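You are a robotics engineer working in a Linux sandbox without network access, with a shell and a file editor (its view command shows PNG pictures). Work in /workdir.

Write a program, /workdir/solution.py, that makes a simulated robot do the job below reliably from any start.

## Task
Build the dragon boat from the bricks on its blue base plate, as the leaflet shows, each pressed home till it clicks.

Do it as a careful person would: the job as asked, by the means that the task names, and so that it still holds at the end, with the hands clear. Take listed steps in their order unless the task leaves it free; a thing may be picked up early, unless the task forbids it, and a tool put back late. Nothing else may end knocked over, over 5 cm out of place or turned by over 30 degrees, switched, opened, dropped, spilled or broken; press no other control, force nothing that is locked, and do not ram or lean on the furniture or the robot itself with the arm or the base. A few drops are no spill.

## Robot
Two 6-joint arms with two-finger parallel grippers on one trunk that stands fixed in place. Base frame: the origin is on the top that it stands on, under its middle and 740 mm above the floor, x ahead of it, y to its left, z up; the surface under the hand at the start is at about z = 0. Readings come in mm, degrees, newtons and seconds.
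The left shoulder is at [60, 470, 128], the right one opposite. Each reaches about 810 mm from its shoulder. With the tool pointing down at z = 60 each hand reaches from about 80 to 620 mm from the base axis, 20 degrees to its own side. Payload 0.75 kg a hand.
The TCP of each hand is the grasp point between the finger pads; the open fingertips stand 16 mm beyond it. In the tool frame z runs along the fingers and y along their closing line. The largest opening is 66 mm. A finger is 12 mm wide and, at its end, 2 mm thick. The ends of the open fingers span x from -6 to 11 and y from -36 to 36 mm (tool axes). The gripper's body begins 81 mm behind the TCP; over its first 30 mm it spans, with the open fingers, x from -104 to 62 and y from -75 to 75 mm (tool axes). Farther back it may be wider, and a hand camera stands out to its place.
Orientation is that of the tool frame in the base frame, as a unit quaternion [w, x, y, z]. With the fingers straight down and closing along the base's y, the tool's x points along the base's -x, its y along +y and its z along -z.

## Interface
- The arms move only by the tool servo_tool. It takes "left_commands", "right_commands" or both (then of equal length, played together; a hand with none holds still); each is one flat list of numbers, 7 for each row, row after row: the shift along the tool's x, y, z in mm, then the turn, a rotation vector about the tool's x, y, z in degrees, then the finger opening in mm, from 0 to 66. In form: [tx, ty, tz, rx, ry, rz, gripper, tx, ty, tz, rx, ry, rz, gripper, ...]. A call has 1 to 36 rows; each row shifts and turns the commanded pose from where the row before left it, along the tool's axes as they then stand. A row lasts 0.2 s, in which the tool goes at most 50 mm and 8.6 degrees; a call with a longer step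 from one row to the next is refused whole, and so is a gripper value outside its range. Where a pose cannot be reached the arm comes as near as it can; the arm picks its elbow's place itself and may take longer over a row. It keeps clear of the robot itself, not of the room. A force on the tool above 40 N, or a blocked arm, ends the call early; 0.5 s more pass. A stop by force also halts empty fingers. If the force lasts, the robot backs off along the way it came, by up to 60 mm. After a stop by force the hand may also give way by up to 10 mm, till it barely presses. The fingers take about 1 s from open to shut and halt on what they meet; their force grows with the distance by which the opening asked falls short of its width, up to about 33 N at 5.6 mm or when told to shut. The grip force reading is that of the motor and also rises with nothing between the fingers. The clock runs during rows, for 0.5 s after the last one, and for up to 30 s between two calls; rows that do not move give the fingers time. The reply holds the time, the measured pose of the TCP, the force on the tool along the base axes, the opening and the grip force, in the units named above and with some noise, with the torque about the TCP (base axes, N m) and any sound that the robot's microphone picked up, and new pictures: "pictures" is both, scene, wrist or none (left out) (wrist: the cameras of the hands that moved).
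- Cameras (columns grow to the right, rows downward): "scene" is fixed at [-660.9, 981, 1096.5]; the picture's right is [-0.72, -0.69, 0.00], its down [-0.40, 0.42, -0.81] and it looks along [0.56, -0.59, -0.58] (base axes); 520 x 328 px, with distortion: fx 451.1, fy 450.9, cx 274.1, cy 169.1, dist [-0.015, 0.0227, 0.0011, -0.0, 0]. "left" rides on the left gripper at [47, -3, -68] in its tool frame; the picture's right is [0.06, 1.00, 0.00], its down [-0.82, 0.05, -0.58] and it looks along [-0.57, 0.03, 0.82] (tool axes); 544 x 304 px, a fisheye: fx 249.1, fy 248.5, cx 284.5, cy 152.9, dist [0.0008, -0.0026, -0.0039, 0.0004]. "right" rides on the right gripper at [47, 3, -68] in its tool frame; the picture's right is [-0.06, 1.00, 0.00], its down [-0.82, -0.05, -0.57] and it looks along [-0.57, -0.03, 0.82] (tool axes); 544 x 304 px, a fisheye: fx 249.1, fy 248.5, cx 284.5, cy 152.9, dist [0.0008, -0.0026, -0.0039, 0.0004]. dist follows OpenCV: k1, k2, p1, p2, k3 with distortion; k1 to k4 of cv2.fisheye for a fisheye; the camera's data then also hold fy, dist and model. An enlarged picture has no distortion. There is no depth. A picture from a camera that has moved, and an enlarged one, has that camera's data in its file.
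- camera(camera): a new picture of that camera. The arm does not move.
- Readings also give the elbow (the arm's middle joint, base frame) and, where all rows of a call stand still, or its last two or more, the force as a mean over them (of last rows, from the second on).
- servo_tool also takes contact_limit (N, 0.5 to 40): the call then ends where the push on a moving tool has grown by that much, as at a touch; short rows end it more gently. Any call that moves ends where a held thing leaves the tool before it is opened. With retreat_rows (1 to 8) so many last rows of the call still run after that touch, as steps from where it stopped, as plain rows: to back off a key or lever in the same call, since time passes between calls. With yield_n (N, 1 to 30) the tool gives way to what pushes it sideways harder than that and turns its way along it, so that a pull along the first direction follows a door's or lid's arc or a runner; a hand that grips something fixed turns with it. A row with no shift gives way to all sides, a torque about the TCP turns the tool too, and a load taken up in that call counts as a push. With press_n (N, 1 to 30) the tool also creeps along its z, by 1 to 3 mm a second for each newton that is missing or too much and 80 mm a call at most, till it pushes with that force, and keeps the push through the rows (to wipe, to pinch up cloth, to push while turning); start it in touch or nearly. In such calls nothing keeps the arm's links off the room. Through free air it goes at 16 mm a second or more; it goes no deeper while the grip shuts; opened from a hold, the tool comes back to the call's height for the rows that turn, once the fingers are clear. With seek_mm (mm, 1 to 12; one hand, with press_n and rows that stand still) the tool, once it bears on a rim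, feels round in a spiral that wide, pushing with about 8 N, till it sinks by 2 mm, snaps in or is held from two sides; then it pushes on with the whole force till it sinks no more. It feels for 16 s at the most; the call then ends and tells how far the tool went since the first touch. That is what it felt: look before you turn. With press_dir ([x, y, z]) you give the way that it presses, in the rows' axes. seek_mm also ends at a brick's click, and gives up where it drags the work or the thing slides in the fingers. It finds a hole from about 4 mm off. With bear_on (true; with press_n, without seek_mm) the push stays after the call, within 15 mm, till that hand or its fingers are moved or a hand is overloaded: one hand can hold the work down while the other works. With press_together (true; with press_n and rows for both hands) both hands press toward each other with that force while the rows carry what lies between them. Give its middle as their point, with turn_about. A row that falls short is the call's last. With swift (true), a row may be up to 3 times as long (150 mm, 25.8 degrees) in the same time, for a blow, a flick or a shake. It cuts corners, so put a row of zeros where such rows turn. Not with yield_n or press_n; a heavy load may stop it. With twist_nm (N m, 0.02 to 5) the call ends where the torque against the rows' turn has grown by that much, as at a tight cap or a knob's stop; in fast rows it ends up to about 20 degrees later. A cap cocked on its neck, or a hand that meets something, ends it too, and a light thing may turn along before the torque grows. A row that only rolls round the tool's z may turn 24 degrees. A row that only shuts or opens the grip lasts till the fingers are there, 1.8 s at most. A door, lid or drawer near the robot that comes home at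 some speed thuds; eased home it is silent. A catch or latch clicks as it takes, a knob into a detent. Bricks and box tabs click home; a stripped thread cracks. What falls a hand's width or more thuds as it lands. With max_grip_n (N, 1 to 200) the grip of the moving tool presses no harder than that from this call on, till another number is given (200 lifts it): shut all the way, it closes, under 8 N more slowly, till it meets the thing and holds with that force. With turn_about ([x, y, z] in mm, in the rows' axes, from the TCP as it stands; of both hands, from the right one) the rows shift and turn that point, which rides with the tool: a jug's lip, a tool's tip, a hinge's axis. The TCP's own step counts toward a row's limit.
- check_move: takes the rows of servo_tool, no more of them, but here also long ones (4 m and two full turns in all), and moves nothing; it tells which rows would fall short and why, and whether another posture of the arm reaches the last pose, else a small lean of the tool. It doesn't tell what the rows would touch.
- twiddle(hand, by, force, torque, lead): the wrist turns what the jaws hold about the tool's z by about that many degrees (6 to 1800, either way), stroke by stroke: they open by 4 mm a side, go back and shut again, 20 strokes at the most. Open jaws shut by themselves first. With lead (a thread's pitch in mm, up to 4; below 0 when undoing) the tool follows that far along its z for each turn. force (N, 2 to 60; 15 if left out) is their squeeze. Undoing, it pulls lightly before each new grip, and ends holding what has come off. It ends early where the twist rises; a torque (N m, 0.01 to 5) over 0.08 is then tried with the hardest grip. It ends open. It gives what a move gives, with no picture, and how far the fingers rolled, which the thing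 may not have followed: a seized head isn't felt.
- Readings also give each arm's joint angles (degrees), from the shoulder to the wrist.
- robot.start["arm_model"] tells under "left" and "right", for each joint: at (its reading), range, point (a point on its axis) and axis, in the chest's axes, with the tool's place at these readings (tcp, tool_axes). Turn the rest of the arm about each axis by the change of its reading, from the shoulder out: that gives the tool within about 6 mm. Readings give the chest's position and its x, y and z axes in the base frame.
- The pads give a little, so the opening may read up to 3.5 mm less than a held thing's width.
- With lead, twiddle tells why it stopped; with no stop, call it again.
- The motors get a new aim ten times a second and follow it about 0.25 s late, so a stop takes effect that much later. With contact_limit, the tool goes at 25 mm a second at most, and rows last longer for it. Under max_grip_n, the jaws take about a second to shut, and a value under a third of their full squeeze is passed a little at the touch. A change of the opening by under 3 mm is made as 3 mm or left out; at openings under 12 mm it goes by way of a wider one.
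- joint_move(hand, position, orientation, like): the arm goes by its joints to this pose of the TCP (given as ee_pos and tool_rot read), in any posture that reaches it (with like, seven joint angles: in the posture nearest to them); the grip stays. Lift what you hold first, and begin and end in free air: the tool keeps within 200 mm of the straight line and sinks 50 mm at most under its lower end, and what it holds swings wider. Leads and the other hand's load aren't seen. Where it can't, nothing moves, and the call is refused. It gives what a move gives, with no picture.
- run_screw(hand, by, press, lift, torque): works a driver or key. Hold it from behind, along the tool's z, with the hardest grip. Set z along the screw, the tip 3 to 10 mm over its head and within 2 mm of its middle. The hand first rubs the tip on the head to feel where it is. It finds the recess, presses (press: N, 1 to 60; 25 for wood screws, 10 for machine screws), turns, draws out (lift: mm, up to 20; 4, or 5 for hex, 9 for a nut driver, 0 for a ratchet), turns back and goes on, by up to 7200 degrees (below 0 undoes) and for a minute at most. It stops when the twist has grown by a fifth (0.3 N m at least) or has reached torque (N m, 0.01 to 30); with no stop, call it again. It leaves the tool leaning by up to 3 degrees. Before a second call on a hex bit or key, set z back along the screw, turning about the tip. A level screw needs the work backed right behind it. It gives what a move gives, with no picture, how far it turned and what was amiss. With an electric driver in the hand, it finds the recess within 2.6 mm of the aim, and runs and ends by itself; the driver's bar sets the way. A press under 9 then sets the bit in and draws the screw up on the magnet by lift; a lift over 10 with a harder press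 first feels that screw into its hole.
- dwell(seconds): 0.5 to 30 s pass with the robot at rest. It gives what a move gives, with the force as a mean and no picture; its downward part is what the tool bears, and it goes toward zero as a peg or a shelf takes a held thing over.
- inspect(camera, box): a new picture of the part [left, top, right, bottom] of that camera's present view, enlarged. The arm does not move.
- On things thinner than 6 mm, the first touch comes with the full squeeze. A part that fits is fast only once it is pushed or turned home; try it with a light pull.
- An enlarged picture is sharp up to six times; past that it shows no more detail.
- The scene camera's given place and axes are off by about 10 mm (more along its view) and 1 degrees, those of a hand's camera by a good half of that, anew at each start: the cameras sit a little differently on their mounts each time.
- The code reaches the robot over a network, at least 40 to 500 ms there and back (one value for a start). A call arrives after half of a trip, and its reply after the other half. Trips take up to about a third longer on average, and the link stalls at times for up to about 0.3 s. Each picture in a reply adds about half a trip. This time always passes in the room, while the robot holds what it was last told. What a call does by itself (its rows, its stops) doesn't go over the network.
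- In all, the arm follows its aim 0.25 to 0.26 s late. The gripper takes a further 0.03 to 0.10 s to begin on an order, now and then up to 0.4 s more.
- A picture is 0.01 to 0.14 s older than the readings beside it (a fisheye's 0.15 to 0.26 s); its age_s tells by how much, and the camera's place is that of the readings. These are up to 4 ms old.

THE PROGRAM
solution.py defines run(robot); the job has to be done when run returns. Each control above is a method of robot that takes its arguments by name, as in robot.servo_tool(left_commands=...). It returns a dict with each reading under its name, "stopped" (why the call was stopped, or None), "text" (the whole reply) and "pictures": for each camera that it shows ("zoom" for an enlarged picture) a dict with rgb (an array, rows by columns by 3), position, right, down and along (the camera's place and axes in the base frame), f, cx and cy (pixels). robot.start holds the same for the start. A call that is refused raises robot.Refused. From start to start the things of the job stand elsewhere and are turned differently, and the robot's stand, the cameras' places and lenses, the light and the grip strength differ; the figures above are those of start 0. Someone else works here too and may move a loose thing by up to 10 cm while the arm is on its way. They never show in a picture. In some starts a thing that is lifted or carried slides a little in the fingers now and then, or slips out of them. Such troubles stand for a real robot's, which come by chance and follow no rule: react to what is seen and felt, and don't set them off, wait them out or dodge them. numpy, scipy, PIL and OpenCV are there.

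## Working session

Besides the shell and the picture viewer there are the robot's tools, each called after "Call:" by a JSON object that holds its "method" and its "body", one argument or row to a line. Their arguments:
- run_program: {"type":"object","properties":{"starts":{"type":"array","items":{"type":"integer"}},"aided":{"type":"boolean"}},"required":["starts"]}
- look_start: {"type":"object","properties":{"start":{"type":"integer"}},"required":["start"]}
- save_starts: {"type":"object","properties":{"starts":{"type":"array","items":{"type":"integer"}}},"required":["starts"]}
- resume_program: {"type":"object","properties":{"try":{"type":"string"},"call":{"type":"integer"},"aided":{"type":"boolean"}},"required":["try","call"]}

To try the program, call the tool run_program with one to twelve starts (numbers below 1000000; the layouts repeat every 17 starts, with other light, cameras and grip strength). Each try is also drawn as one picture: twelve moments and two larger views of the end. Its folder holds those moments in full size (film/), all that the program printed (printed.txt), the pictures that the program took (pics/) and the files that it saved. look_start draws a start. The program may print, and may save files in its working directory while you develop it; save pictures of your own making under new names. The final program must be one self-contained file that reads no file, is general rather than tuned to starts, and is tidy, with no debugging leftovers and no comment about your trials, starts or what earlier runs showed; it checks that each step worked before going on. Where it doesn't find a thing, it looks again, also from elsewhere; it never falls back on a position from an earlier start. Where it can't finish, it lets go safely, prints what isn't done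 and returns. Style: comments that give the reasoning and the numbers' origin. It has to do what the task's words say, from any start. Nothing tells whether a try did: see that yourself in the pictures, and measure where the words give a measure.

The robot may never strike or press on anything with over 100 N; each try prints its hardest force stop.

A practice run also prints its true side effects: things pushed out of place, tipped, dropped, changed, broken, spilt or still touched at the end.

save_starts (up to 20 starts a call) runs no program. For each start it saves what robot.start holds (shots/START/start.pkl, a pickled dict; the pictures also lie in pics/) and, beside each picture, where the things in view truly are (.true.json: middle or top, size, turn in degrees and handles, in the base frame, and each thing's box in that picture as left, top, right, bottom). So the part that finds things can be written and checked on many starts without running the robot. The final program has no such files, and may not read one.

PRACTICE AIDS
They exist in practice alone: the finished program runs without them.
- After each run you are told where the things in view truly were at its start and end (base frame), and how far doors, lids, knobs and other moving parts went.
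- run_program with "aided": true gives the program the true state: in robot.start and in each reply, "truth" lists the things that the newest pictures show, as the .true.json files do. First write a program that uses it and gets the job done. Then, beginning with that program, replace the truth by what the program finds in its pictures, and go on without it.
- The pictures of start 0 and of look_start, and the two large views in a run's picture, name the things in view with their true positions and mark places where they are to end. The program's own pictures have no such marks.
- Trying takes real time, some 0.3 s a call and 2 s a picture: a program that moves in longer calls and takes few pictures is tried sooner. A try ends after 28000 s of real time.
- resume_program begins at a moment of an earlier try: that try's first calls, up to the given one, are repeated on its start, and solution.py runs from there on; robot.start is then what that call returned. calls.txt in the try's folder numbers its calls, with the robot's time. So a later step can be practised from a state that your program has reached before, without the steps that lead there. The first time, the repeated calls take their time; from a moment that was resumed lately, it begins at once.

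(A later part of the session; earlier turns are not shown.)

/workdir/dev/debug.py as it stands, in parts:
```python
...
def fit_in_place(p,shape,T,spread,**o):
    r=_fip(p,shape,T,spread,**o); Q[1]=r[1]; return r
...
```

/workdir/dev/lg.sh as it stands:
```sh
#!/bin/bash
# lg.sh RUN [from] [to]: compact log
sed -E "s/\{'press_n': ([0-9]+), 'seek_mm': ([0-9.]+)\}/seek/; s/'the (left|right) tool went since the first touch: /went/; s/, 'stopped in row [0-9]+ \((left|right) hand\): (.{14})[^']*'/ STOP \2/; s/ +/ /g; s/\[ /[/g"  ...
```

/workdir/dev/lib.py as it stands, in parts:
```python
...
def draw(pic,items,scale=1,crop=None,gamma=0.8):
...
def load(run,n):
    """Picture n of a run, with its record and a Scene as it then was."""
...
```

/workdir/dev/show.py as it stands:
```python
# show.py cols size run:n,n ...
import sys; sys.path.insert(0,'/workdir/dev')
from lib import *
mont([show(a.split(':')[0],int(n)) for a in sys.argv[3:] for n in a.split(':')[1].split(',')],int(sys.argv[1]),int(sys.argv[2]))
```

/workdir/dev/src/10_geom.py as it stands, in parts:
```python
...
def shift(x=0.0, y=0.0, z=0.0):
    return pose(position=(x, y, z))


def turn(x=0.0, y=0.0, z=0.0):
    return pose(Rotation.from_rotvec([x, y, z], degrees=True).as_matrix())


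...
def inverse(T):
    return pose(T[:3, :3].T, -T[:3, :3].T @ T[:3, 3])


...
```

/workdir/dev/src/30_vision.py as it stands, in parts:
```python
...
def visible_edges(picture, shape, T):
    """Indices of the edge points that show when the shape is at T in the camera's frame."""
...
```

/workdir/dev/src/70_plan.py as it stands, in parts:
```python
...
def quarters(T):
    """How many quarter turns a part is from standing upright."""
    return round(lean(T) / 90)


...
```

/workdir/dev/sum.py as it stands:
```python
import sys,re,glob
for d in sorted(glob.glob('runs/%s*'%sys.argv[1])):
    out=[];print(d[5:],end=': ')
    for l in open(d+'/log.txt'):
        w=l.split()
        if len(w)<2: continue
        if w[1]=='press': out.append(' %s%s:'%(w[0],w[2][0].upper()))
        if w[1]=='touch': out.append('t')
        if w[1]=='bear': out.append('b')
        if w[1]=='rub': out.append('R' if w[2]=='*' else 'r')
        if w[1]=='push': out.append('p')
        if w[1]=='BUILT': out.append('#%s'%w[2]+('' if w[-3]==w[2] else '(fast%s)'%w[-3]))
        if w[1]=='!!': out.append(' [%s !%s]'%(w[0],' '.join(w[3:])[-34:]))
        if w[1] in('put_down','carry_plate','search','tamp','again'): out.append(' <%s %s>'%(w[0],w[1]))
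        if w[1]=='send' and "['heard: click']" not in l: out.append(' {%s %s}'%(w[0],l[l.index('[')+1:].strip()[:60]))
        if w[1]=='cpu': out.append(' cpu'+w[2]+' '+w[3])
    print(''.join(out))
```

```bash
cd /workdir; cp -r dev/src dev/src_024; python dev/sum.py 024; grep -n "again\|orange" runs/024_start41/log.txt | cut -c1-220
```

```text
024_start21:  <96 carry_plate> 143L:tpp#1 169R:tRp#2 203L:tRrrppp#3 241R:tRrrp#4 275R:tRpp#5 314R:tRp#6 345R:tbRrrrp#7 379R:tp#8 410L:tRp#9 432L:tbRp#10 464R:tbRrp#11 502R:tRp#12 <520 again> [520 !2x2 slope is not where it was seen] <525 search> 541L:tpp#13 568R:tRp#14 597R:tRrp#15 <630 put_down> 652R:tbRrrp#16 680L:tRrp#17 <716 put_down> 736R:tRp#18 <773 put_down> 795R:tRrrrpppp#19 831R:tRrrRrrrp#20 cpu52 t1990
024_start30:  96L:tbRrppp#1 130R:tbRp#2 169L:tRpp#3 205L:tRrrrrRrrrrp#4 241R:tRrrpp#5 272R:tRp#6 304R:tRrp#7 337R:tRp#8 367L:tRrp#9 395L:tbRrp#10 426L:tbRp#11 452R:tRrp#12 478L:tbRRrrrrppp#13 511L:tRp#14 <529 again> 538R:tRpp#15 <568 put_down> 586R:tRp#16 616L:tRp#17 <649 put_down> 676R:tRrp#18 707R:tbRrrrrRrrrp#19 742R:tRrrR {757 'heard: pop']}bRrrrrp#20 cpu44 t1514
024_start31:  <91 again> <93 again> 107L:tRpp#1 <123 again> 135L: [151 !the boat is not where it was seen] <157 put_down> <165 search> 195R:tRrrp#2 230R:tRrpp#3 265L:tRrp#4 291R:tpp#5 328R:tRp#6 362R:tbRrrrrRrp#7 401R:tp#8 429L:tRp#9 456L:tRrp#10 487L:tp#11 523R:tRrppp#12 550L:tbRppp#13 584R:tRp#14 614R:tp#15 642L:tRrrrrRrrrrbRrrrrRrrrrRrrrrRtRrrrrRrrrrbRrrrrRrrrrRrRrrrrp#16 744L:tRrrrp#17 775R:tp#18 801R:tp#19 827R:tRrp#20 cpu58 t1933
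024_start33:  <84 carry_plate> 209L:tppp#1 249R:tbRrp#2 281L:tpppp [317 !the boat is not where it was seen]#3 345L:tRrp#4 375R: [383 ! 2x4 brick has slid in the fingers] <387 put_down> 408R:tRRpp#5 443R:tRrppp#6 474R:tRrp#7 504R:tRp#8 533L:tRp#9 560L:tRrp#10 592L:tRp#11 624R:tRp#12 <643 again> [643 !pe lies otherwise than it was seen] <653 again> 663L:tbRrRrrrrbRrrrrRrrrrRrrrrRrrtbRRp#13 732R:tRrp#14 773L:tRrrp#15 <795 again> <829 put_down> 854R:tRp#16 880L:tRrrrrp#17 938R:tRrp#18 972R:tRrpp#19 1002R:tRrppptRr {1025 'heard: pop']}rrrR {1029 'heard: pop']}rrrrbRrr {1038 'heard: pop']}rrRrrrrRrrrrR {1051 'heard: pop']}rrtRrrrrRrrrbRrrRrrrrR {1080 'heard: pop']}rrrrRrrrrtRrRbRrrRrrrrRrRrrr {1115 'heard: pop']}r [1117 ! 1x2 brick does not find its studs] 1121R:tRrppp#20 cpu76 t2590
024_start35:  <104 put_down> <111 carry_plate> 156L:tRrppp#1 190R:tp#2 220L:tRrrrpp#3 256L:tRp#4 286R:tpp#5 315R:tRrp#6 349R:tRrrrrRp#7 <384 put_down> 404R:tRrp#8 442L:tRp#9 470L:tbRp#10 499L:tbRp#11 538R:tRpp#12 569L:tbRrppp#13 599L:tp#14 630L:tRp#15 664L:tbRrrrrRrrrrbRrpp#16 715L:tRp#17 <749 put_down> 769R:tp#18 796R:tp#19 823R:tRrrrrRrp#20 cpu51 t1778
024_start41:  <87 again> <91 again> [91 !ck lies otherwise than it was seen] <98 again> [98 !ck lies otherwise than it was seen] <105 again> [105 !ck lies otherwise than it was seen] 125L:tpp#1 153R:tRrp#2 189L:tbRrpp#3 228L:tp#4 255R:tRrppp#5 293R:tRrp#6 326R:tRrrp#7 357R:tRp {369 'heard: pop']} <372 tamp>pppppp <403 tamp>pppppp#8(fast7) 442L:tRrrrrRrrrrbRRrRrrRrtRp#9(fast8) 495L:tRp#10(fast9) 528L:tRrpp#11(fast10) <561 put_down> 583R:tbRrpp#12(fast11) 616L:tRp#13(fast12) 652L:tRp#14(fast13) <687 put_down> 708R:tp#15(fast14) <724 again> [724 !2x2 brick is not where it was seen] <729 search> <752 put_down> 776R:tRrpp {789 'heard: click, click']}p#16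 <796 again> [796 !ck lies otherwise than it was seen] <803 again> [803 !ck lies otherwise than it was seen] <810 again> [810 !ck lies otherwise than it was seen] cpu61 t1992
024_start42:  <77 carry_plate> 118L:tpp#1 144R:tbRrrp#2 174L:tRrrrrpp#3 212R:tRrrrrRrrrrbRrrrrRrrrrRrrrrRrrrrtRpp#4 280R:tRrpp#5 312R:tRrp#6 342R:tRrrrrRrrrrbRrrrrRrp#7 385R:tRp#8 412L:tRp#9 437L:tbRrrrRbRp#10 476L:tp#11 507R:tRp#12 533L:tRp#13 560L:tRp#14 593R:tp#15 625L:tRrrrrbRrrrrRrrrrRrrrrRrrrrtRrrrrRrrrrbRrRrrrrpp#16 707L:tRrrrrp#17 734L:tbRp#18 764R:tbRrp#19 792R:tRrp#20 cpu39 t1558
024_start43:  <92 carry_plate> 134L:tRrrpp#1 169L:tbRrp#2 206L:tRrrpp#3 243L:tRrp#4 275R:tRrpp#5 309R:tRrp#6 344R:tRrp#7 376R:tRrrRp#8 414L:tRp#9 445L:tbRp#10 <465 again> [465 !2x2 brick is not where it was seen] <469 search> 485L:tRp#11 518R:tRp#12 544L:tbRrrpp#13 574L:tRp#14 602L:tp#15 635L:tbRrrrrRbRrpp#16 681L:tRp#17 <721 put_down> 740R:tRrrrrRrrrrbRrrrrRrrrrRrrrrRrrrrtRrp#18 812R:tRrp#19 842R:tRrrrrRp#20 cpu47 t1706
024_start45:  <93 put_down> <119 put_down> <127 carry_plate> 164L:tRrpp#1 194R:tp#2 228L:tRrpp#3 267R:tRrrRrrrrbRrrrRrrrrRrrRrrp#4 330R:tRrpp#5 368R:tRrrp#6 403L:tRp#7 432R:tRp#8 460L:tRrrp#9 486L:tRp#10 517L:tRp#11 547R:tRp#12 573L:tbRp#13 603L:tRrrrrp#14 <644 put_down> 665R:tRp#15 693R:tp#16 719L:tRp#17 753R:tRp#18 781R:tp#19 810R:tRp#20 cpu51 t1613
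024_start46:  95L:tRrrpp#1 128R:tbRp#2 163L:tRppp#3 196L:tRrrrrp#4 <217 again> [217 !2x4 brick is not where it was seen] <222 search> 236R:tRrpp#5 273R:tRrp#6 304R:tRp#7 329R:tRp#8 357L:tRp#9 383L:tbRrp#10 409L:tRrrrrp#11 442R:tRp#12 [467 !se properly on the green 2x2 slope] [482 !se properly on the green 2x2 slope] {503 'stopped in row 4 (left hand): the held thing left the tool;} [503 !anded pose is now the measured one] <508 search> 521L:tRp#13 550L:tRp#14 581R:tp#15 609R:tRrp#16 635L:tRrrrrRrrrrp#17 <681 put_down> 701R:tRp#18 728R:tRrp#19 757R:tRrrrrRrrrrbRrRRrrrrRrrrrtRpp#20 cpu44 t1766
3:  87   again orange 1x2 brick [ 145.3 -288.2   11.8] [ 1.   0.1 -0. ] -> (array([ 145.6, -284.6,    8.5]), array([-1.,  0., -0.]))
5:  87 take right orange 1x2 brick [ 155.2 -285.6    8.8] up [-1.  0. -0.] yaw -20 tilt 38 rel -53
6:  91   again orange 1x2 brick [ 145.6 -284.6    8.5] [-1.  0. -0.] -> (array([ 145. , -284. ,    8.7]), array([-1.,  0., -0.]))
7:  91   !! take the orange 1x2 brick lies otherwise than it was seen
9:  95 take right orange 1x2 brick [ 135.4 -283.     8.7] up [-1.  0. -0.] yaw 149 tilt 30 rel -60
10:  98   again orange 1x2 brick [ 145.  -284.     8.7] [-1.  0. -0.] -> (array([ 144.8, -285.2,    8.6]), array([-1.,  0.,  0.]))
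11:  98   !! take the orange 1x2 brick lies otherwise than it was seen
13: 101 take right orange 1x2 brick [ 154.4 -286.1    8.4] up [-1.  0.  0.] yaw 176 tilt 38 rel -51
14: 105   again orange 1x2 brick [ 144.8 -285.2    8.6] [-1.  0.  0.] -> (array([ 144.8, -284.3,    8.9]), array([ 1.,  0., -0.]))
15: 105   !! take the orange 1x2 brick lies otherwise than it was seen
247: 724   again green 2x2 brick [458.6 135.1  21.2] [0. 0. 1.] -> False
270: 793 take right orange 1x2 brick [ 135.3 -283.2    8.9] up [ 1.  0. -0.] yaw 67 tilt 38 rel -52
271: 796   again orange 1x2 brick [ 144.8 -284.3    8.9] [ 1.  0. -0.] -> (array([ 144.3, -285.2,    8. ]), array([-1. ,  0. ,  0.1]))
272: 796   !! take the orange 1x2 brick lies otherwise than it was seen
274: 800 take right orange 1x2 brick [ 153.9 -286.1    7.3] up [-1.   0.   0.1] yaw -175 tilt 38 rel -48
275: 803   again orange 1x2 brick [ 144.3 -285.2    8. ] [-1.   0.   0.1] -> (array([ 144.7, -284.1,    8.9]), array([1., 0., 0.]))
276: 803   !! take the orange 1x2 brick lies otherwise than it was seen
278: 807 take right orange 1x2 brick [ 135.1 -283.1    8.9] up [1. 0. 0.] yaw 101 tilt 38 rel -52
279: 810   again orange 1x2 brick [ 144.7 -284.1    8.9] [1. 0. 0.] -> (array([ 144.4, -285.1,    8.1]), array([ 1. , -0. ,  0.1]))
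280: 810   !! take the orange 1x2 brick lies otherwise than it was seen
```

View /workdir/runs/024_start46/film.png

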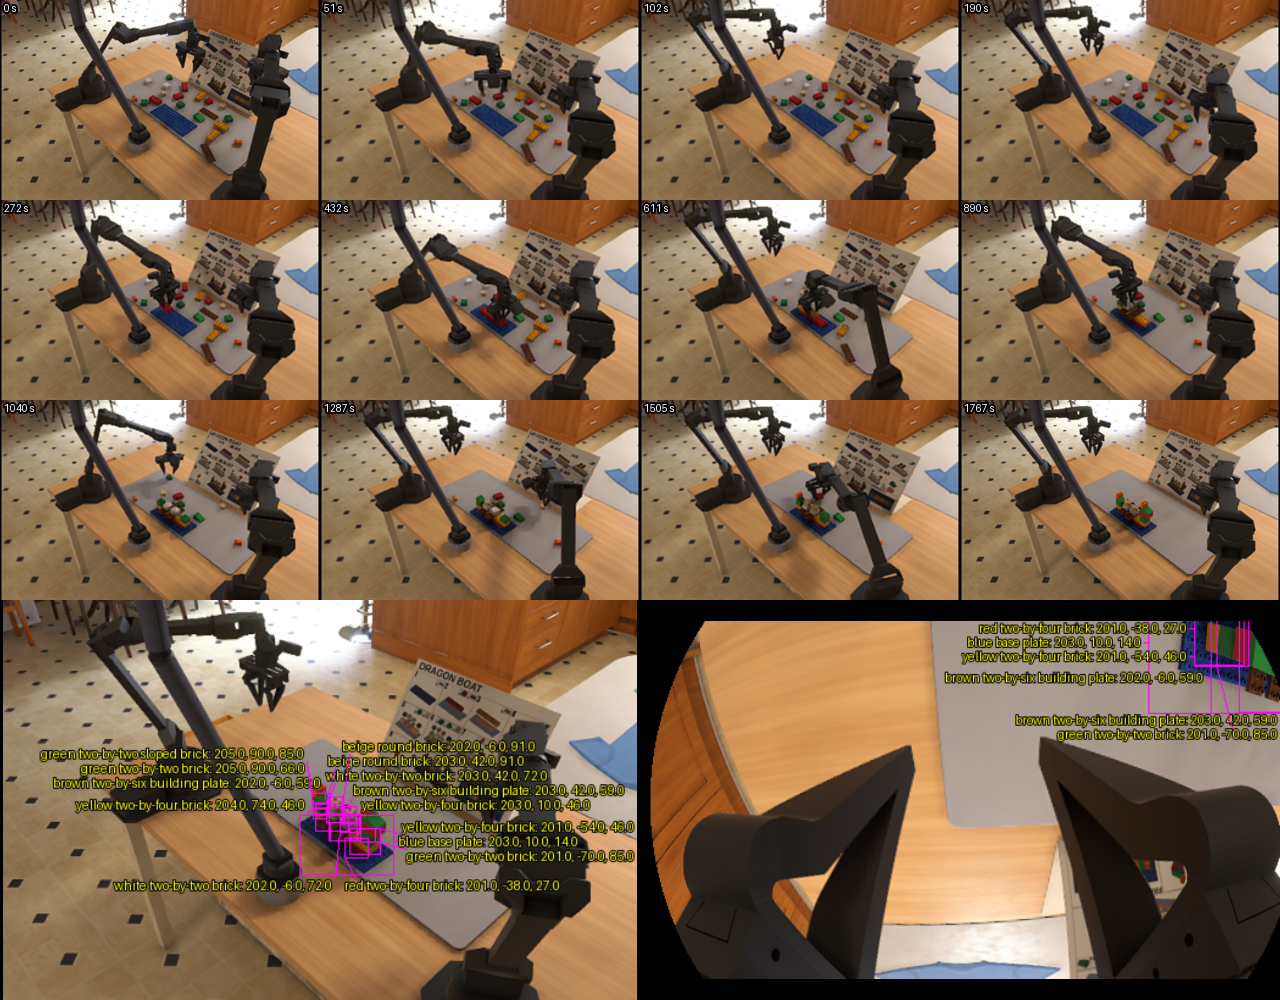

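```bash
cd /workdir && python dev/show.py 4 480 024_start41:87,91,98,105,796,803,810 021_start24:94; dev/lg.sh 024_start41 357 445 | cut -c1-140
```

```text
 357 held [0. -0.1 0.1 -0.3 -0. ] q 0.93 g 30.8
 357 press right brown 2x6 plate
 360 rel [1.9 2. 29.8 0.4 -0.4 -0.2] hand [0.1 -0.2 -0.1 -0.2 -0. ] q 0.94 0.90 plate [223.1 -1.3 9.6 -89.7]
 363 rel [1.2 1. 7.3 0.5 -0. -0.1] hand [0. -0.1 0.1 -0.3 0. ] q 0.94 0.92 plate [222.8 -0.9 9.9 -89.7]
 364 touch F [0.1, 2.7, 10.1]
 365 rel [1.2 -0.2 4. 0.2 -0. -0.1] hand [0. -0.1 0.1 -0.5 0.1] q 0.95 0.91 plate [222.9 -1.3 9.9 -89.7]
 366 rub * [-2.2 0.3] -> [0. -0.1 2.9 -0.1] lead [-0. -0.4 -0.2]
 367 send servo_tool t925 ['heard: click']
 367 push 14 F [0.6, 0.6, 16.2] [-0. -0.3 -0.3 -0.2] fast 8 t925
 369 send servo_tool t929 ['heard: pop']
 372 tamp brown 2x6 plate
 382 push 10 F [-0.6, -4.0, 12.6] fast 7 t955
 383 push 18 F [-1.8, -7.8, 19.3] fast 7 t958
 384 push 26 F [-0.6, 0.3, 30.3] fast 7 t960
 397 push 10 F [0.0, -1.0, 10.0] fast 7 t987
 398 push 18 F [0.4, 1.1, 18.0] fast 7 t990
 399 push 26 F [0.3, -0.3, 26.7] fast 7 t992
 403 tamp brown 2x6 plate
 413 push 10 F [1.4, 1.4, 15.3] fast 7 t1020
 414 push 18 F [1.1, 4.2, 22.5] fast 7 t1022
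 415 push 26 F [-0.9, -2.0, 26.6] fast 7 t1025
 424 push 10 F [0.6, 1.8, 14.6] fast 7 t1043
 425 push 18 F [-0.5, -1.1, 23.2] fast 7 t1045
 426 push 26 F [-0.9, -5.8, 25.5] fast 7 t1048
 430 BUILT 8 [0.1 0.1 -0.2 -0.1 0.1 -0.1] fast 7 t1055 0.94
 430 take left green 2x2 brick [194.7 240.7 9. ] up [0. 0.1 1. ] yaw 93 tilt 0 rel -0
 442 held [-0.9 0. 0.1 0. 0.3] q 0.83 g 30.4
 442 press left green 2x2 brick
 445 rel [0.5 1.7 27.3 -0.4 0.3 -0.3] hand [-0.9 0. 0.1 -0. 0.5] q 0.92 0.94 plate [222.9 -1.2 9.8 -89.7]
```

View /workdir/tmp/a.png

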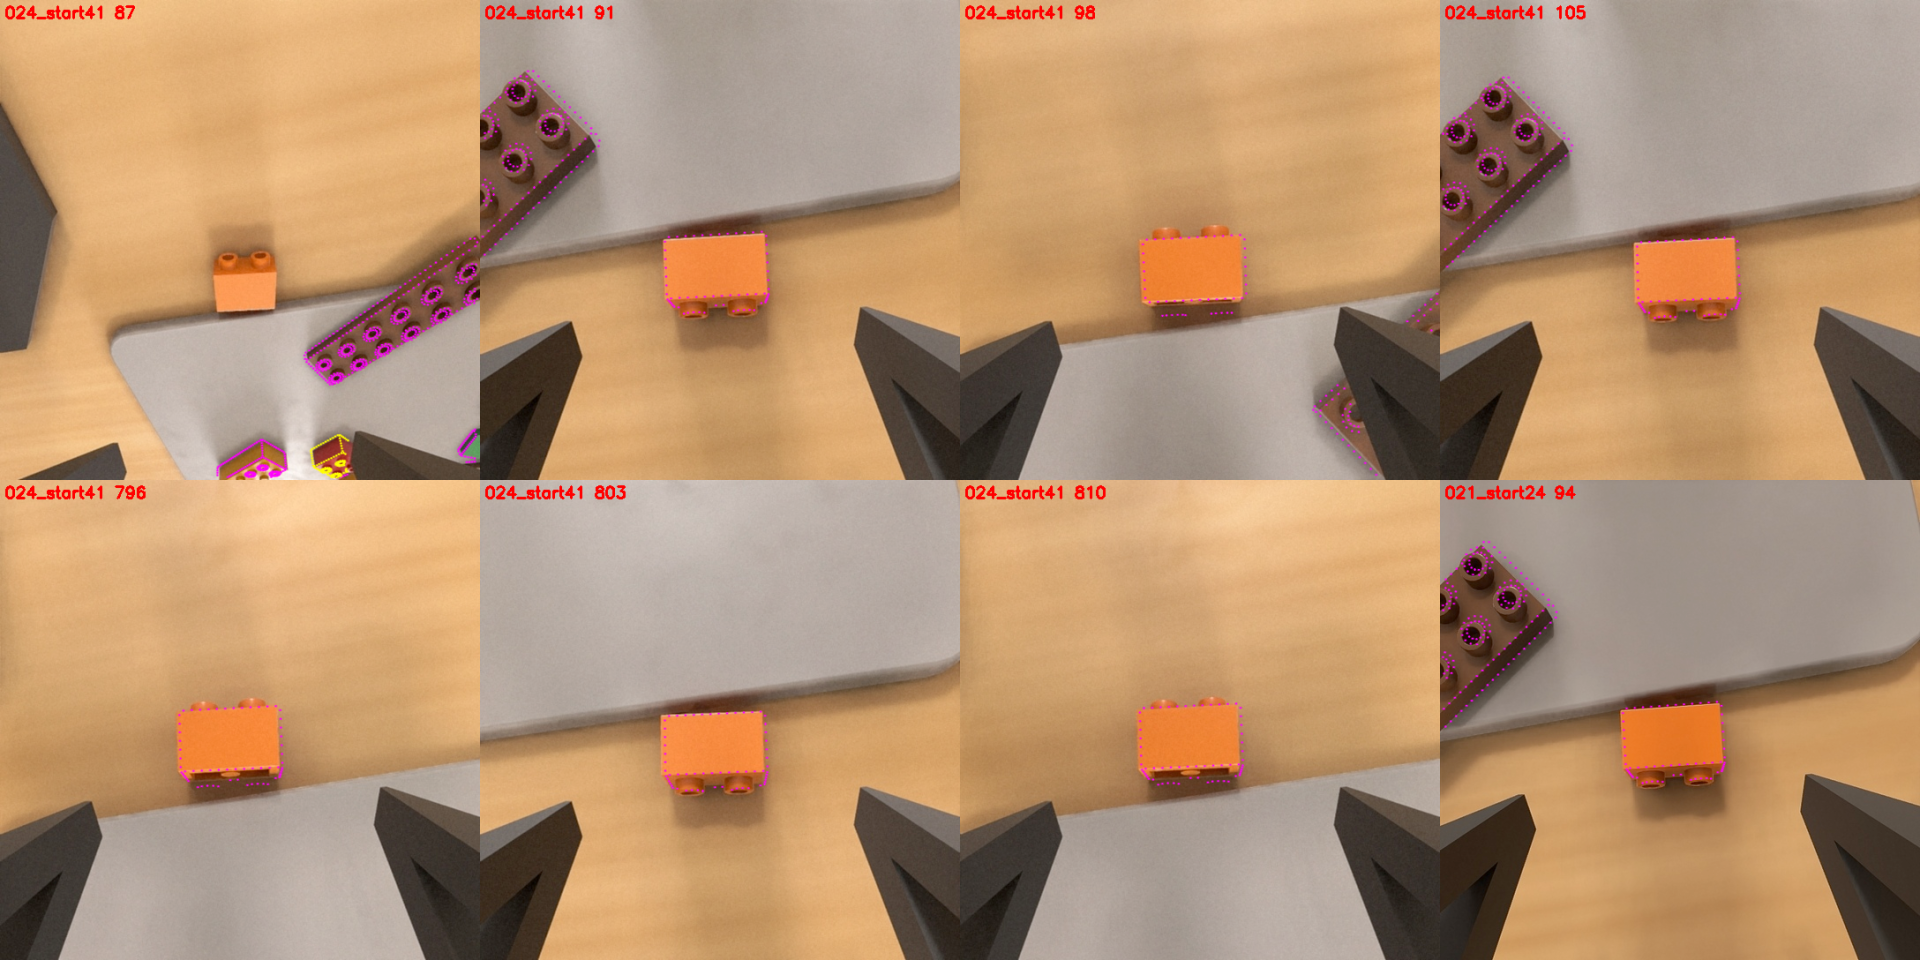

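```bash
cd /workdir && cat dev/src/20_shapes.py; cat > tmp/t6.py <<'E'
exec(open('/workdir/dev/lib.py').read())
ims=[]
for run,n in [('024_start41',k) for k in (91,98,796,810)]:
    p,m,sc=load(run,n)
    part=[q for q in sc.loose if quarters(q.T)][0]; k=part.kind
    for flip in (0,1):
        T=part.T@(shift(z=k.height)@turn(x=180) if flip else np.eye(4))
        T,q=fit_in_place(p,k,T,(10,)*6,reaches=(2.5,2,1.5,1,.7,.5))
        E=inverse(p.eye)@T; idx=visible_edges(p,k,E)
        print(run,n,flip,'studs to',T[:3,2],'q %.2f'%q,len(idx),'merit %.1f'%((q-.45)*len(idx)),'stud pts',(k.points[idx,2]>k.height+.1).sum())
        ims.append(draw(p,[(k,E)],3,crop=50))
for i,im in enumerate(ims): cv2.imwrite('tmp/i%d.png'%i,im)
E
python tmp/t6.py; python dev/mont.py 4 480 tmp/i[0-7].png
```

```text
# ---------------------------------------------------------------- bricks
# Sizes as measured in enlarged hand-camera pictures.
PITCH, BRICK_H, PLATE_H = 16.0, 19.25, 6.45
STUD_H, STUD_R, HOLE_R = 4.3, 4.62, 2.93
SEAM = 0.25         # each wall stands this much inside the stud grid
SLOPE_LIP = 6.5     # height of a sloped brick's low end
SIDEWAYS = ((1, 0, 0), (-1, 0, 0), (0, 1, 0), (0, -1, 0))


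class Shape:
    """Convex solids and studs, with points along all the edges that a picture may show.

    Each edge point has a direction and the normals of its two faces. Points on a stud's
    rim also have `bright`, the way to the rim's lit top, which is lighter than the hole
    and than the stud's wall; on other edges it is zero.
    """
    FIELDS = ('points', 'along', 'face_a', 'face_b', 'bright')

    def __init__(self):
        self.solids, self.studs, self.corners = [], np.zeros((0, 3)), np.zeros((0, 3))
        for field in self.FIELDS:
            setattr(self, field, np.zeros((0, 3)))

    def add_points(self, *columns):
        for field, column in zip(self.FIELDS, columns):
            setattr(self, field, np.vstack([getattr(self, field), np.broadcast_to(column, columns[0].shape)]))

    def add_edge(self, a, b, face_a, face_b):
        count = max(1, int(norm(b - a) / 2.5))
        share = (np.arange(count)[:, None] + 0.5) / count
        self.add_points(a + share * (b - a), unit(b - a), face_a, face_b, np.zeros(3))

    def add_prism(self, outline, sweep):
        """The solid that a convex outline sweeps out."""
        outline, sweep = np.array(outline, float), np.array(sweep, float)
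        axis, ahead = unit(sweep), np.roll(outline, -1, axis=0)
        walls = unit(np.cross(ahead - outline, axis))
        walls *= np.sign((outline[0] - outline.mean(0)) @ walls[0])
        for a, b, wall, before in zip(outline, ahead, walls, np.roll(walls, 1, axis=0)):
            self.add_edge(a, b, wall, -axis)
            self.add_edge(a + sweep, b + sweep, wall, axis)
            self.add_edge(a, a + sweep, wall, before)
        normals = np.vstack([walls, -axis, axis])
        anchors = np.vstack([outline, outline[0], outline[0] + sweep])
        self.solids.append((normals, (normals * anchors).sum(1)))
        self.corners = np.vstack([self.corners, outline, outline + sweep])

    def add_stud(self, top, may_topple):
        angle = np.linspace(0, 2 * np.pi, 14, endpoint=False)
        out = np.c_[np.cos(angle), np.sin(angle), 0 * angle]
        up = np.array([0.0, 0, 1])
        self.add_points(top + HOLE_R * out, np.cross(up, out), up, up, out)
        self.add_points(top + STUD_R * out, np.cross(up, out), up, up, -out)
        if may_topple:
            # Seen from the side or from behind, the rounded rim is an outline; these normals face only such views.
            self.add_points(top + (STUD_R - 0.4) * out - 0.2 * up, np.cross(up, out), unit(out - 1.5 * up), -up, 0 * up)
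        self.studs = np.vstack([self.studs, top])

    def add(self, other, T):
        R = T[:3, :3]
        self.add_points(apply(T, other.points), *(getattr(other, f) @ R.T for f in self.FIELDS[1:]))
        self.solids += [(n @ R.T, d + n @ R.T @ T[:3, 3]) for n, d in other.solids]
        self.studs = np.vstack([self.studs, apply(T, other.studs)])
        self.corners = np.vstack([self.corners, apply(T, other.corners)])
        return self

    @property
    def extremes(self):
        """Points whose hull takes in the whole shape, with its studs."""
        return np.vstack([self.corners, *(self.studs + STUD_R * np.array(way) for way in SIDEWAYS)])

    @property
    def outline(self):
        """The edge points, less those on the studs' tops."""
        return self.points[~self.bright.any(1)]

    def holds(self, point):
        """Whether the point lies in one of the solids."""
        return any(np.all(normals @ point < offsets + 2 * SEAM) for normals, offsets in self.solids)

    def hides(self, points, eye):
        """Which of the points (in this shape's frame) it hides from the eye."""
        hidden = np.zeros(len(points), bool)
        rays = eye - points
        for normals, offsets in self.solids:
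            # Shrunk by 0.15 mm, so that a solid does not hide its own edges.
            room, rate = offsets - 0.15 - points @ normals.T, rays @ normals.T
            cross = room / np.where(np.abs(rate) < 1e-9, 1e-9, rate)
            enter = np.where(rate < 0, cross, 0).max(1)
            leave = np.where(rate >= 0, cross, 1).min(1)
            hidden |= np.maximum(enter, 0) < np.minimum(leave, 1)
        if len(self.studs):
            rays = unit(rays)
            to_stud = self.studs - [0, 0, STUD_H / 2] - points[:, None]
            depth = np.einsum('psk,pk->ps', to_stud, rays)
            near = (to_stud ** 2).sum(2) - depth ** 2 < (STUD_R + 0.6) ** 2
            hidden |= (near & (depth > 0) & (to_stud[..., 2] > -STUD_H / 2 + 0.5)).any(1)
        return hidden


class Kind(Shape):
    """One sort of part. Its origin is the middle of its underside; x runs along its columns.

    A sloped brick has its studs in the first column and falls off toward +x.
    """

    def __init__(self, name, colour, columns, rows=2, height=BRICK_H, form='box'):
        super().__init__()
        self.name, self.colour, self.columns, self.form, self.height = name, colour, columns, form, height
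        self.half = np.array([columns, rows]) * PITCH / 2 - SEAM
        x, y = self.half
        if form == 'round':
            angle = np.linspace(0, 2 * np.pi, 24, endpoint=False)
            corners = np.c_[np.cos(angle), np.sin(angle), 0 * angle] * x / np.cos(angle[1] / 2)
            self.add_prism(corners, (0, 0, height))
        else:
            top = [(x, SLOPE_LIP), (PITCH - SEAM - x, height)] if form == 'slope' else [(x, height)]
            self.add_prism([(a, -y, z) for a, z in [(-x, 0), (x, 0), *top, (-x, height)]], (0, 2 * y, 0))
        for i, j in itertools.product(range(1 if form == 'slope' else columns), range(rows)):
            top = np.array([(i - (columns - 1) / 2) * PITCH, (j - (rows - 1) / 2) * PITCH, height + STUD_H])
            self.add_stud(top, may_topple=rows == 2)
        # The turns about z that leave it looking the same.
        self.turns = (0,) if form == 'slope' else (0, 90, 180, 270) if columns == rows else (0, 180)


class Part:
    """A part with its pose: in the base frame while it lies loose, in the tool frame while it is held.
    `doubts` counts the pictures in a row that did not show it so in the hand."""

    def __init__(self, kind, T):
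        self.kind, self.T, self.doubts = kind, T, 0

    @property
    def middle(self):
        return apply(self.T, [0, 0, self.kind.height / 2])


BASE = Kind('blue base plate', 'blue', 14, 6, PLATE_H)
RED4, RED3, RED2 = (Kind(f'red 2x{n} brick', 'red', n) for n in (4, 3, 2))
YELLOW = Kind('yellow 2x4 brick', 'yellow', 4)
BROWN = Kind('brown 2x6 plate', 'brown', 6, height=PLATE_H)
GREEN = Kind('green 2x2 brick', 'green', 2)
WHITE = Kind('white 2x2 brick', 'white', 2)
ROUND = Kind('beige round brick', 'beige', 2, form='round')
SLOPE2, SLOPE3 = (Kind(f'green 2x{n} slope', 'green', n, form='slope') for n in (2, 3))
ORANGE = Kind('orange 1x2 brick', 'orange', 1)
KINDS = (RED4, RED3, RED2, YELLOW, BROWN, GREEN, WHITE, ROUND, SLOPE2, SLOPE3, ORANGE)

# The leaflet's steps 2 to 9: each brick with the first of the plate's 14 columns that it covers.
# All stand on the two middle rows, but the brown oars lie crosswise. The head is at +x.
LEAFLET = ((RED4, 2), (RED2, 6), (RED4, 8),
           (YELLOW, 1), (YELLOW, 5), (YELLOW, 9),
           (BROWN, 4), (BROWN, 7),
           (GREEN, 1), (WHITE, 4), (WHITE, 7), (GREEN, 11),
           (SLOPE2, 1), (ROUND, 4), (ROUND, 7), (GREEN, 11),
           (ORANGE, 1), (RED3, 11),
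           (SLOPE3, 11),
           (ORANGE, 11))


def leaflet_slots():
    """Each brick with its pose in the plate's frame."""
    tops, slots = np.full(BASE.columns, PLATE_H), []
    for kind, first in LEAFLET:
        width, yaw = (2, 90) if kind is BROWN else (kind.columns, 0)
        level = tops[first:first + width].max()
        tops[first:first + width] = level + kind.height
        slots.append((kind, flat((first + (width - BASE.columns) / 2) * PITCH, 0, level, yaw)))
    return slots
024_start41 91 0 studs to [-0.99  0.11  0.  ] q 0.77 63 merit 20.0 stud pts 10
024_start41 91 1 studs to [ 0.99 -0.11 -0.  ] q 0.74 84 merit 24.1 stud pts 22
024_start41 98 0 studs to [ 0.99 -0.1  -0.07] q 0.75 51 merit 15.5 stud pts 13
024_start41 98 1 studs to [-0.99  0.1   0.01] q 0.84 66 merit 25.5 stud pts 28
024_start41 796 0 studs to [ 0.99 -0.1  -0.12] q 0.78 64 merit 21.2 stud pts 10
024_start41 796 1 studs to [-0.99  0.1   0.07] q 0.83 90 merit 34.0 stud pts 28
024_start41 810 0 studs to [ 0.99 -0.1  -0.13] q 0.74 64 merit 18.6 stud pts 10
024_start41 810 1 studs to [-0.99  0.1   0.07] q 0.80 90 merit 31.4 stud pts 28
```

View /workdir/tmp/a.png

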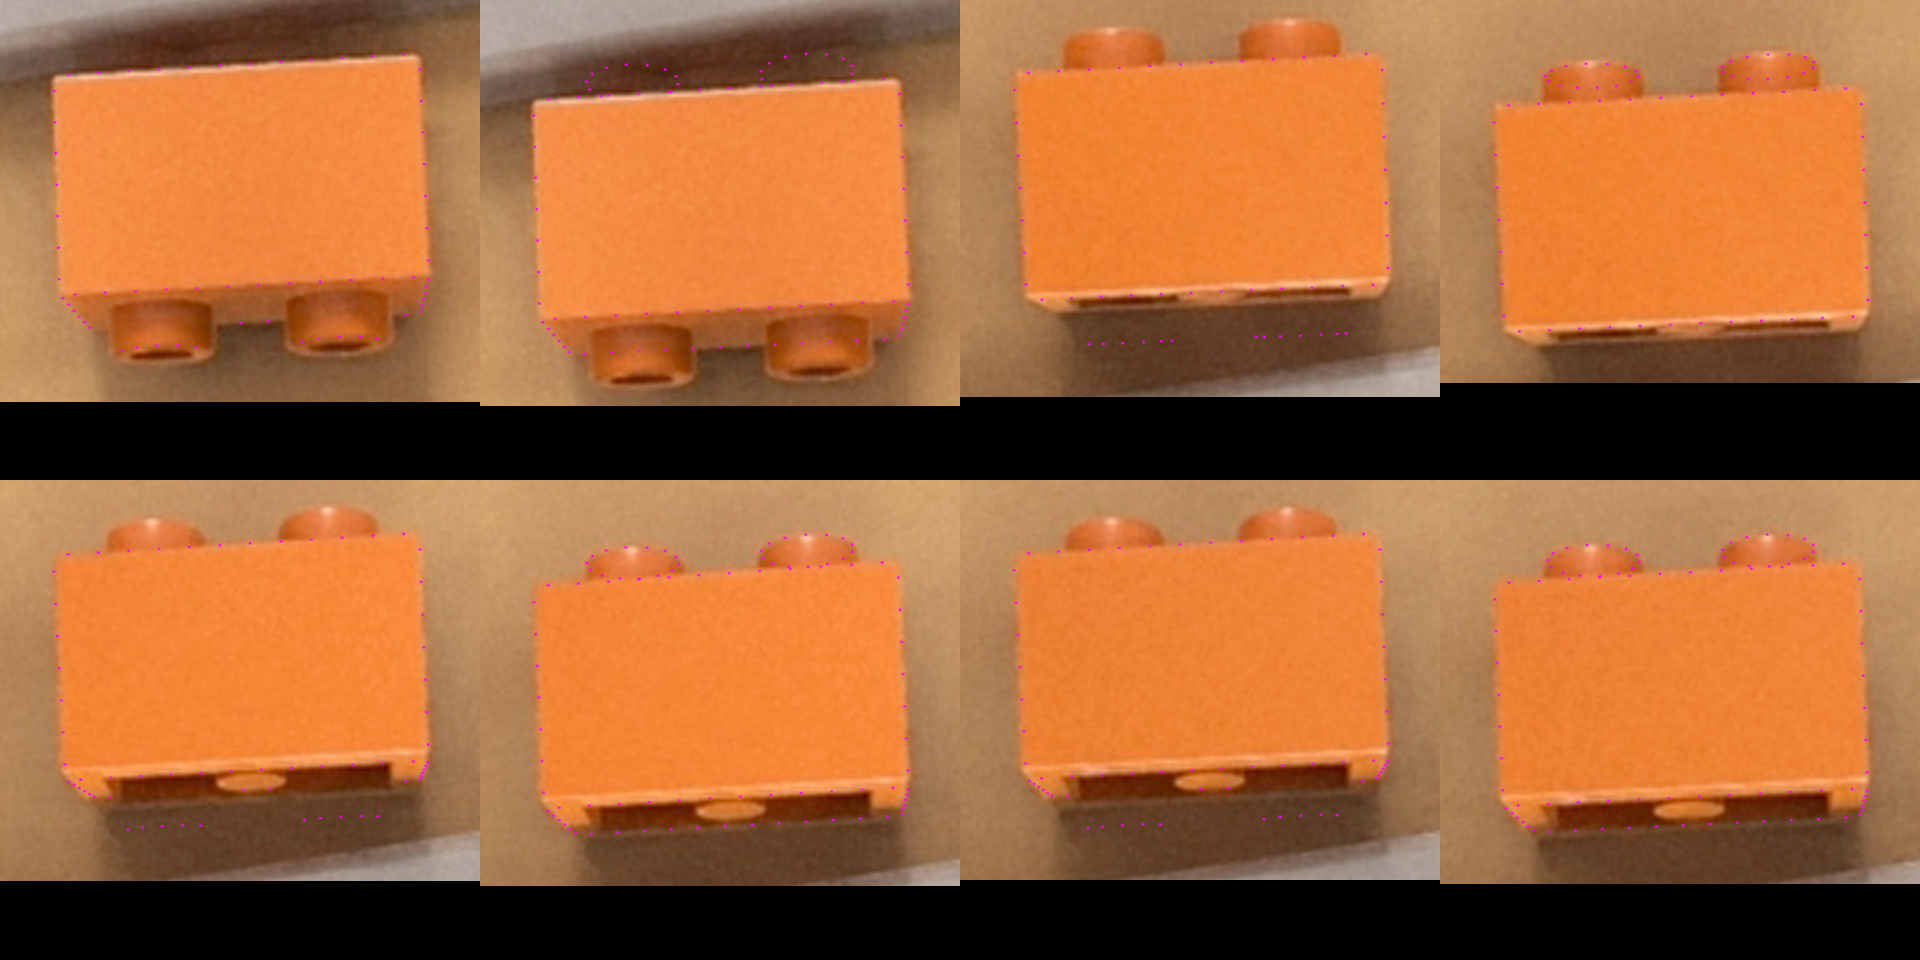

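```bash
cd /workdir && dev/lg.sh 024_start46 455 524 | cut -c1-170; dev/lg.sh 024_start31 118 198 | cut -c1-170; ls runs/024_start46/ | grep -E "p0(4[5-9]|50|51)" | paste -sd' '; ls runs/024_start31/ | grep -E "p0(1[2-6])" | paste -sd' '
```

```text
 455 BUILT 12 [0.3 -0. -0.5 0.2 0.1 -0.1] fast 12 t1020 0.90
 455 take left green 2x2 slope [435.2 263.4 8.4] up [0. 0. 1.] yaw 153 tilt -0 rel -0
 467 !! take the fingers did not close properly on the green 2x2 slope
 471 find_boat [207.1 5.6 9.3 -0.1 -0.2 -92. ]
 471 take left green 2x2 slope [436. 264. 9.8] up [0. -0. 1.] yaw 153 tilt 0 rel -0
 482 !! take the fingers did not close properly on the green 2x2 slope
 486 find_boat [206.9 6.1 9.3 -0. -0. -92. ]
 486 take left green 2x2 slope [434.7 264.8 9.6] up [0. 0. 1.] yaw 152 tilt -0 rel -0
 503 send servo_tool t1130 ['stopped in row 4 (left hand): the held thing left the tool; the commanded pose is now the measured one']
 503 !! take stopped in row 4 (left hand): the held thing left the tool; the commanded pose is now the measured one
 508 find_boat [206.8 6. 9.1 -0.1 -0. -92. ]
 508 search ['green 2x2 slope'] [432.4 265.3 66.5]
 510 searched []
 510 take left green 2x2 slope [414.3 275. 8.4] up [0. -0. 1.] yaw 149 tilt 0 rel -0
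 521 held [0.1 0.1 0.6 0.2 0.2] q 0.85 g 30.5
 521 press left green 2x2 slope
 524 rel [-0.2 1.7 28.7 0. 0.2 0.2] hand [0. 0.1 0.6 0.1 0.5] q 0.88 0.91 plate [206.5 5.5 9.2 -92. ]
 120 BUILT 1 [0. 0. 0.1 0.1 -0. -0. ] fast 1 t347 0.94
 120 take left red 2x2 brick [148.1 187.6 5. ] up [-0. -0.4 0.9] yaw 98 tilt -0 rel -0
 123 again red 2x2 brick [144.7 187.2 13.9] [-0. -0.4 0.9] -> (array([143.5, 203.8, 14. ]), array([0.1, 0.4, 0.9]))
 135 held [0.2 0.2 -0. 0.3 -0.4] q 0.73 g 30.4
 135 press left red 2x2 brick
 140 rel [2.9 -0.4 27.4 -0.2 -0.4 -0.3] hand [-0.4 0.1 -0.5 -0.5 -0.5] q 0.79 0.77 plate [216.4 -1.2 8.7 -90. ]
 142 rel [2.2 -0.9 26.5 0.1 0.2 -0.4] hand [-0.3 0.1 -0.5 -0.4 -0.6] q 0.79 0.75 plate [216.2 -1. 8.7 -90. ]
 151 !! watch the boat is not where it was seen
 157 find_boat [213.6 4.5 9. -0.1 0.2 -90.1]
 157 put_down left red 2x2 brick
 157 spot [302.2 12.9 9.2] lean 1 -> 1
 165 search ['red 2x2 brick'] None
 182 searched []
 182 take right red 2x2 brick [307.6 -150.9 7.1] up [-0. 0. 1.] yaw 92 tilt 0 rel -0
 195 held [0.5 -0.2 -0.1 -0.3 0. ] q 0.87 g 30.4
 195 press right red 2x2 brick
p0455.jpg p0459.jpg p0463.jpg p0465.jpg p0471.jpg p0474.jpg p0478.jpg p0480.jpg p0486.jpg p0489.jpg p0495.jpg p0501.jpg p0508.jpg p0510.jpg p0513.jpg p0516.jpg p0518.jpg
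p0120.jpg p0123.jpg p0130.jpg p0132.jpg p0135.jpg p0140.jpg p0142.jpg p0151.jpg p0157.jpg p0161.jpg p0165.jpg p0169.jpg
```

```bash
cd /workdir && python dev/show.py 4 480 024_start46:459,463,465,480,501,510 024_start31:123,135,142,151,157,165
```

```text
(no output)
```

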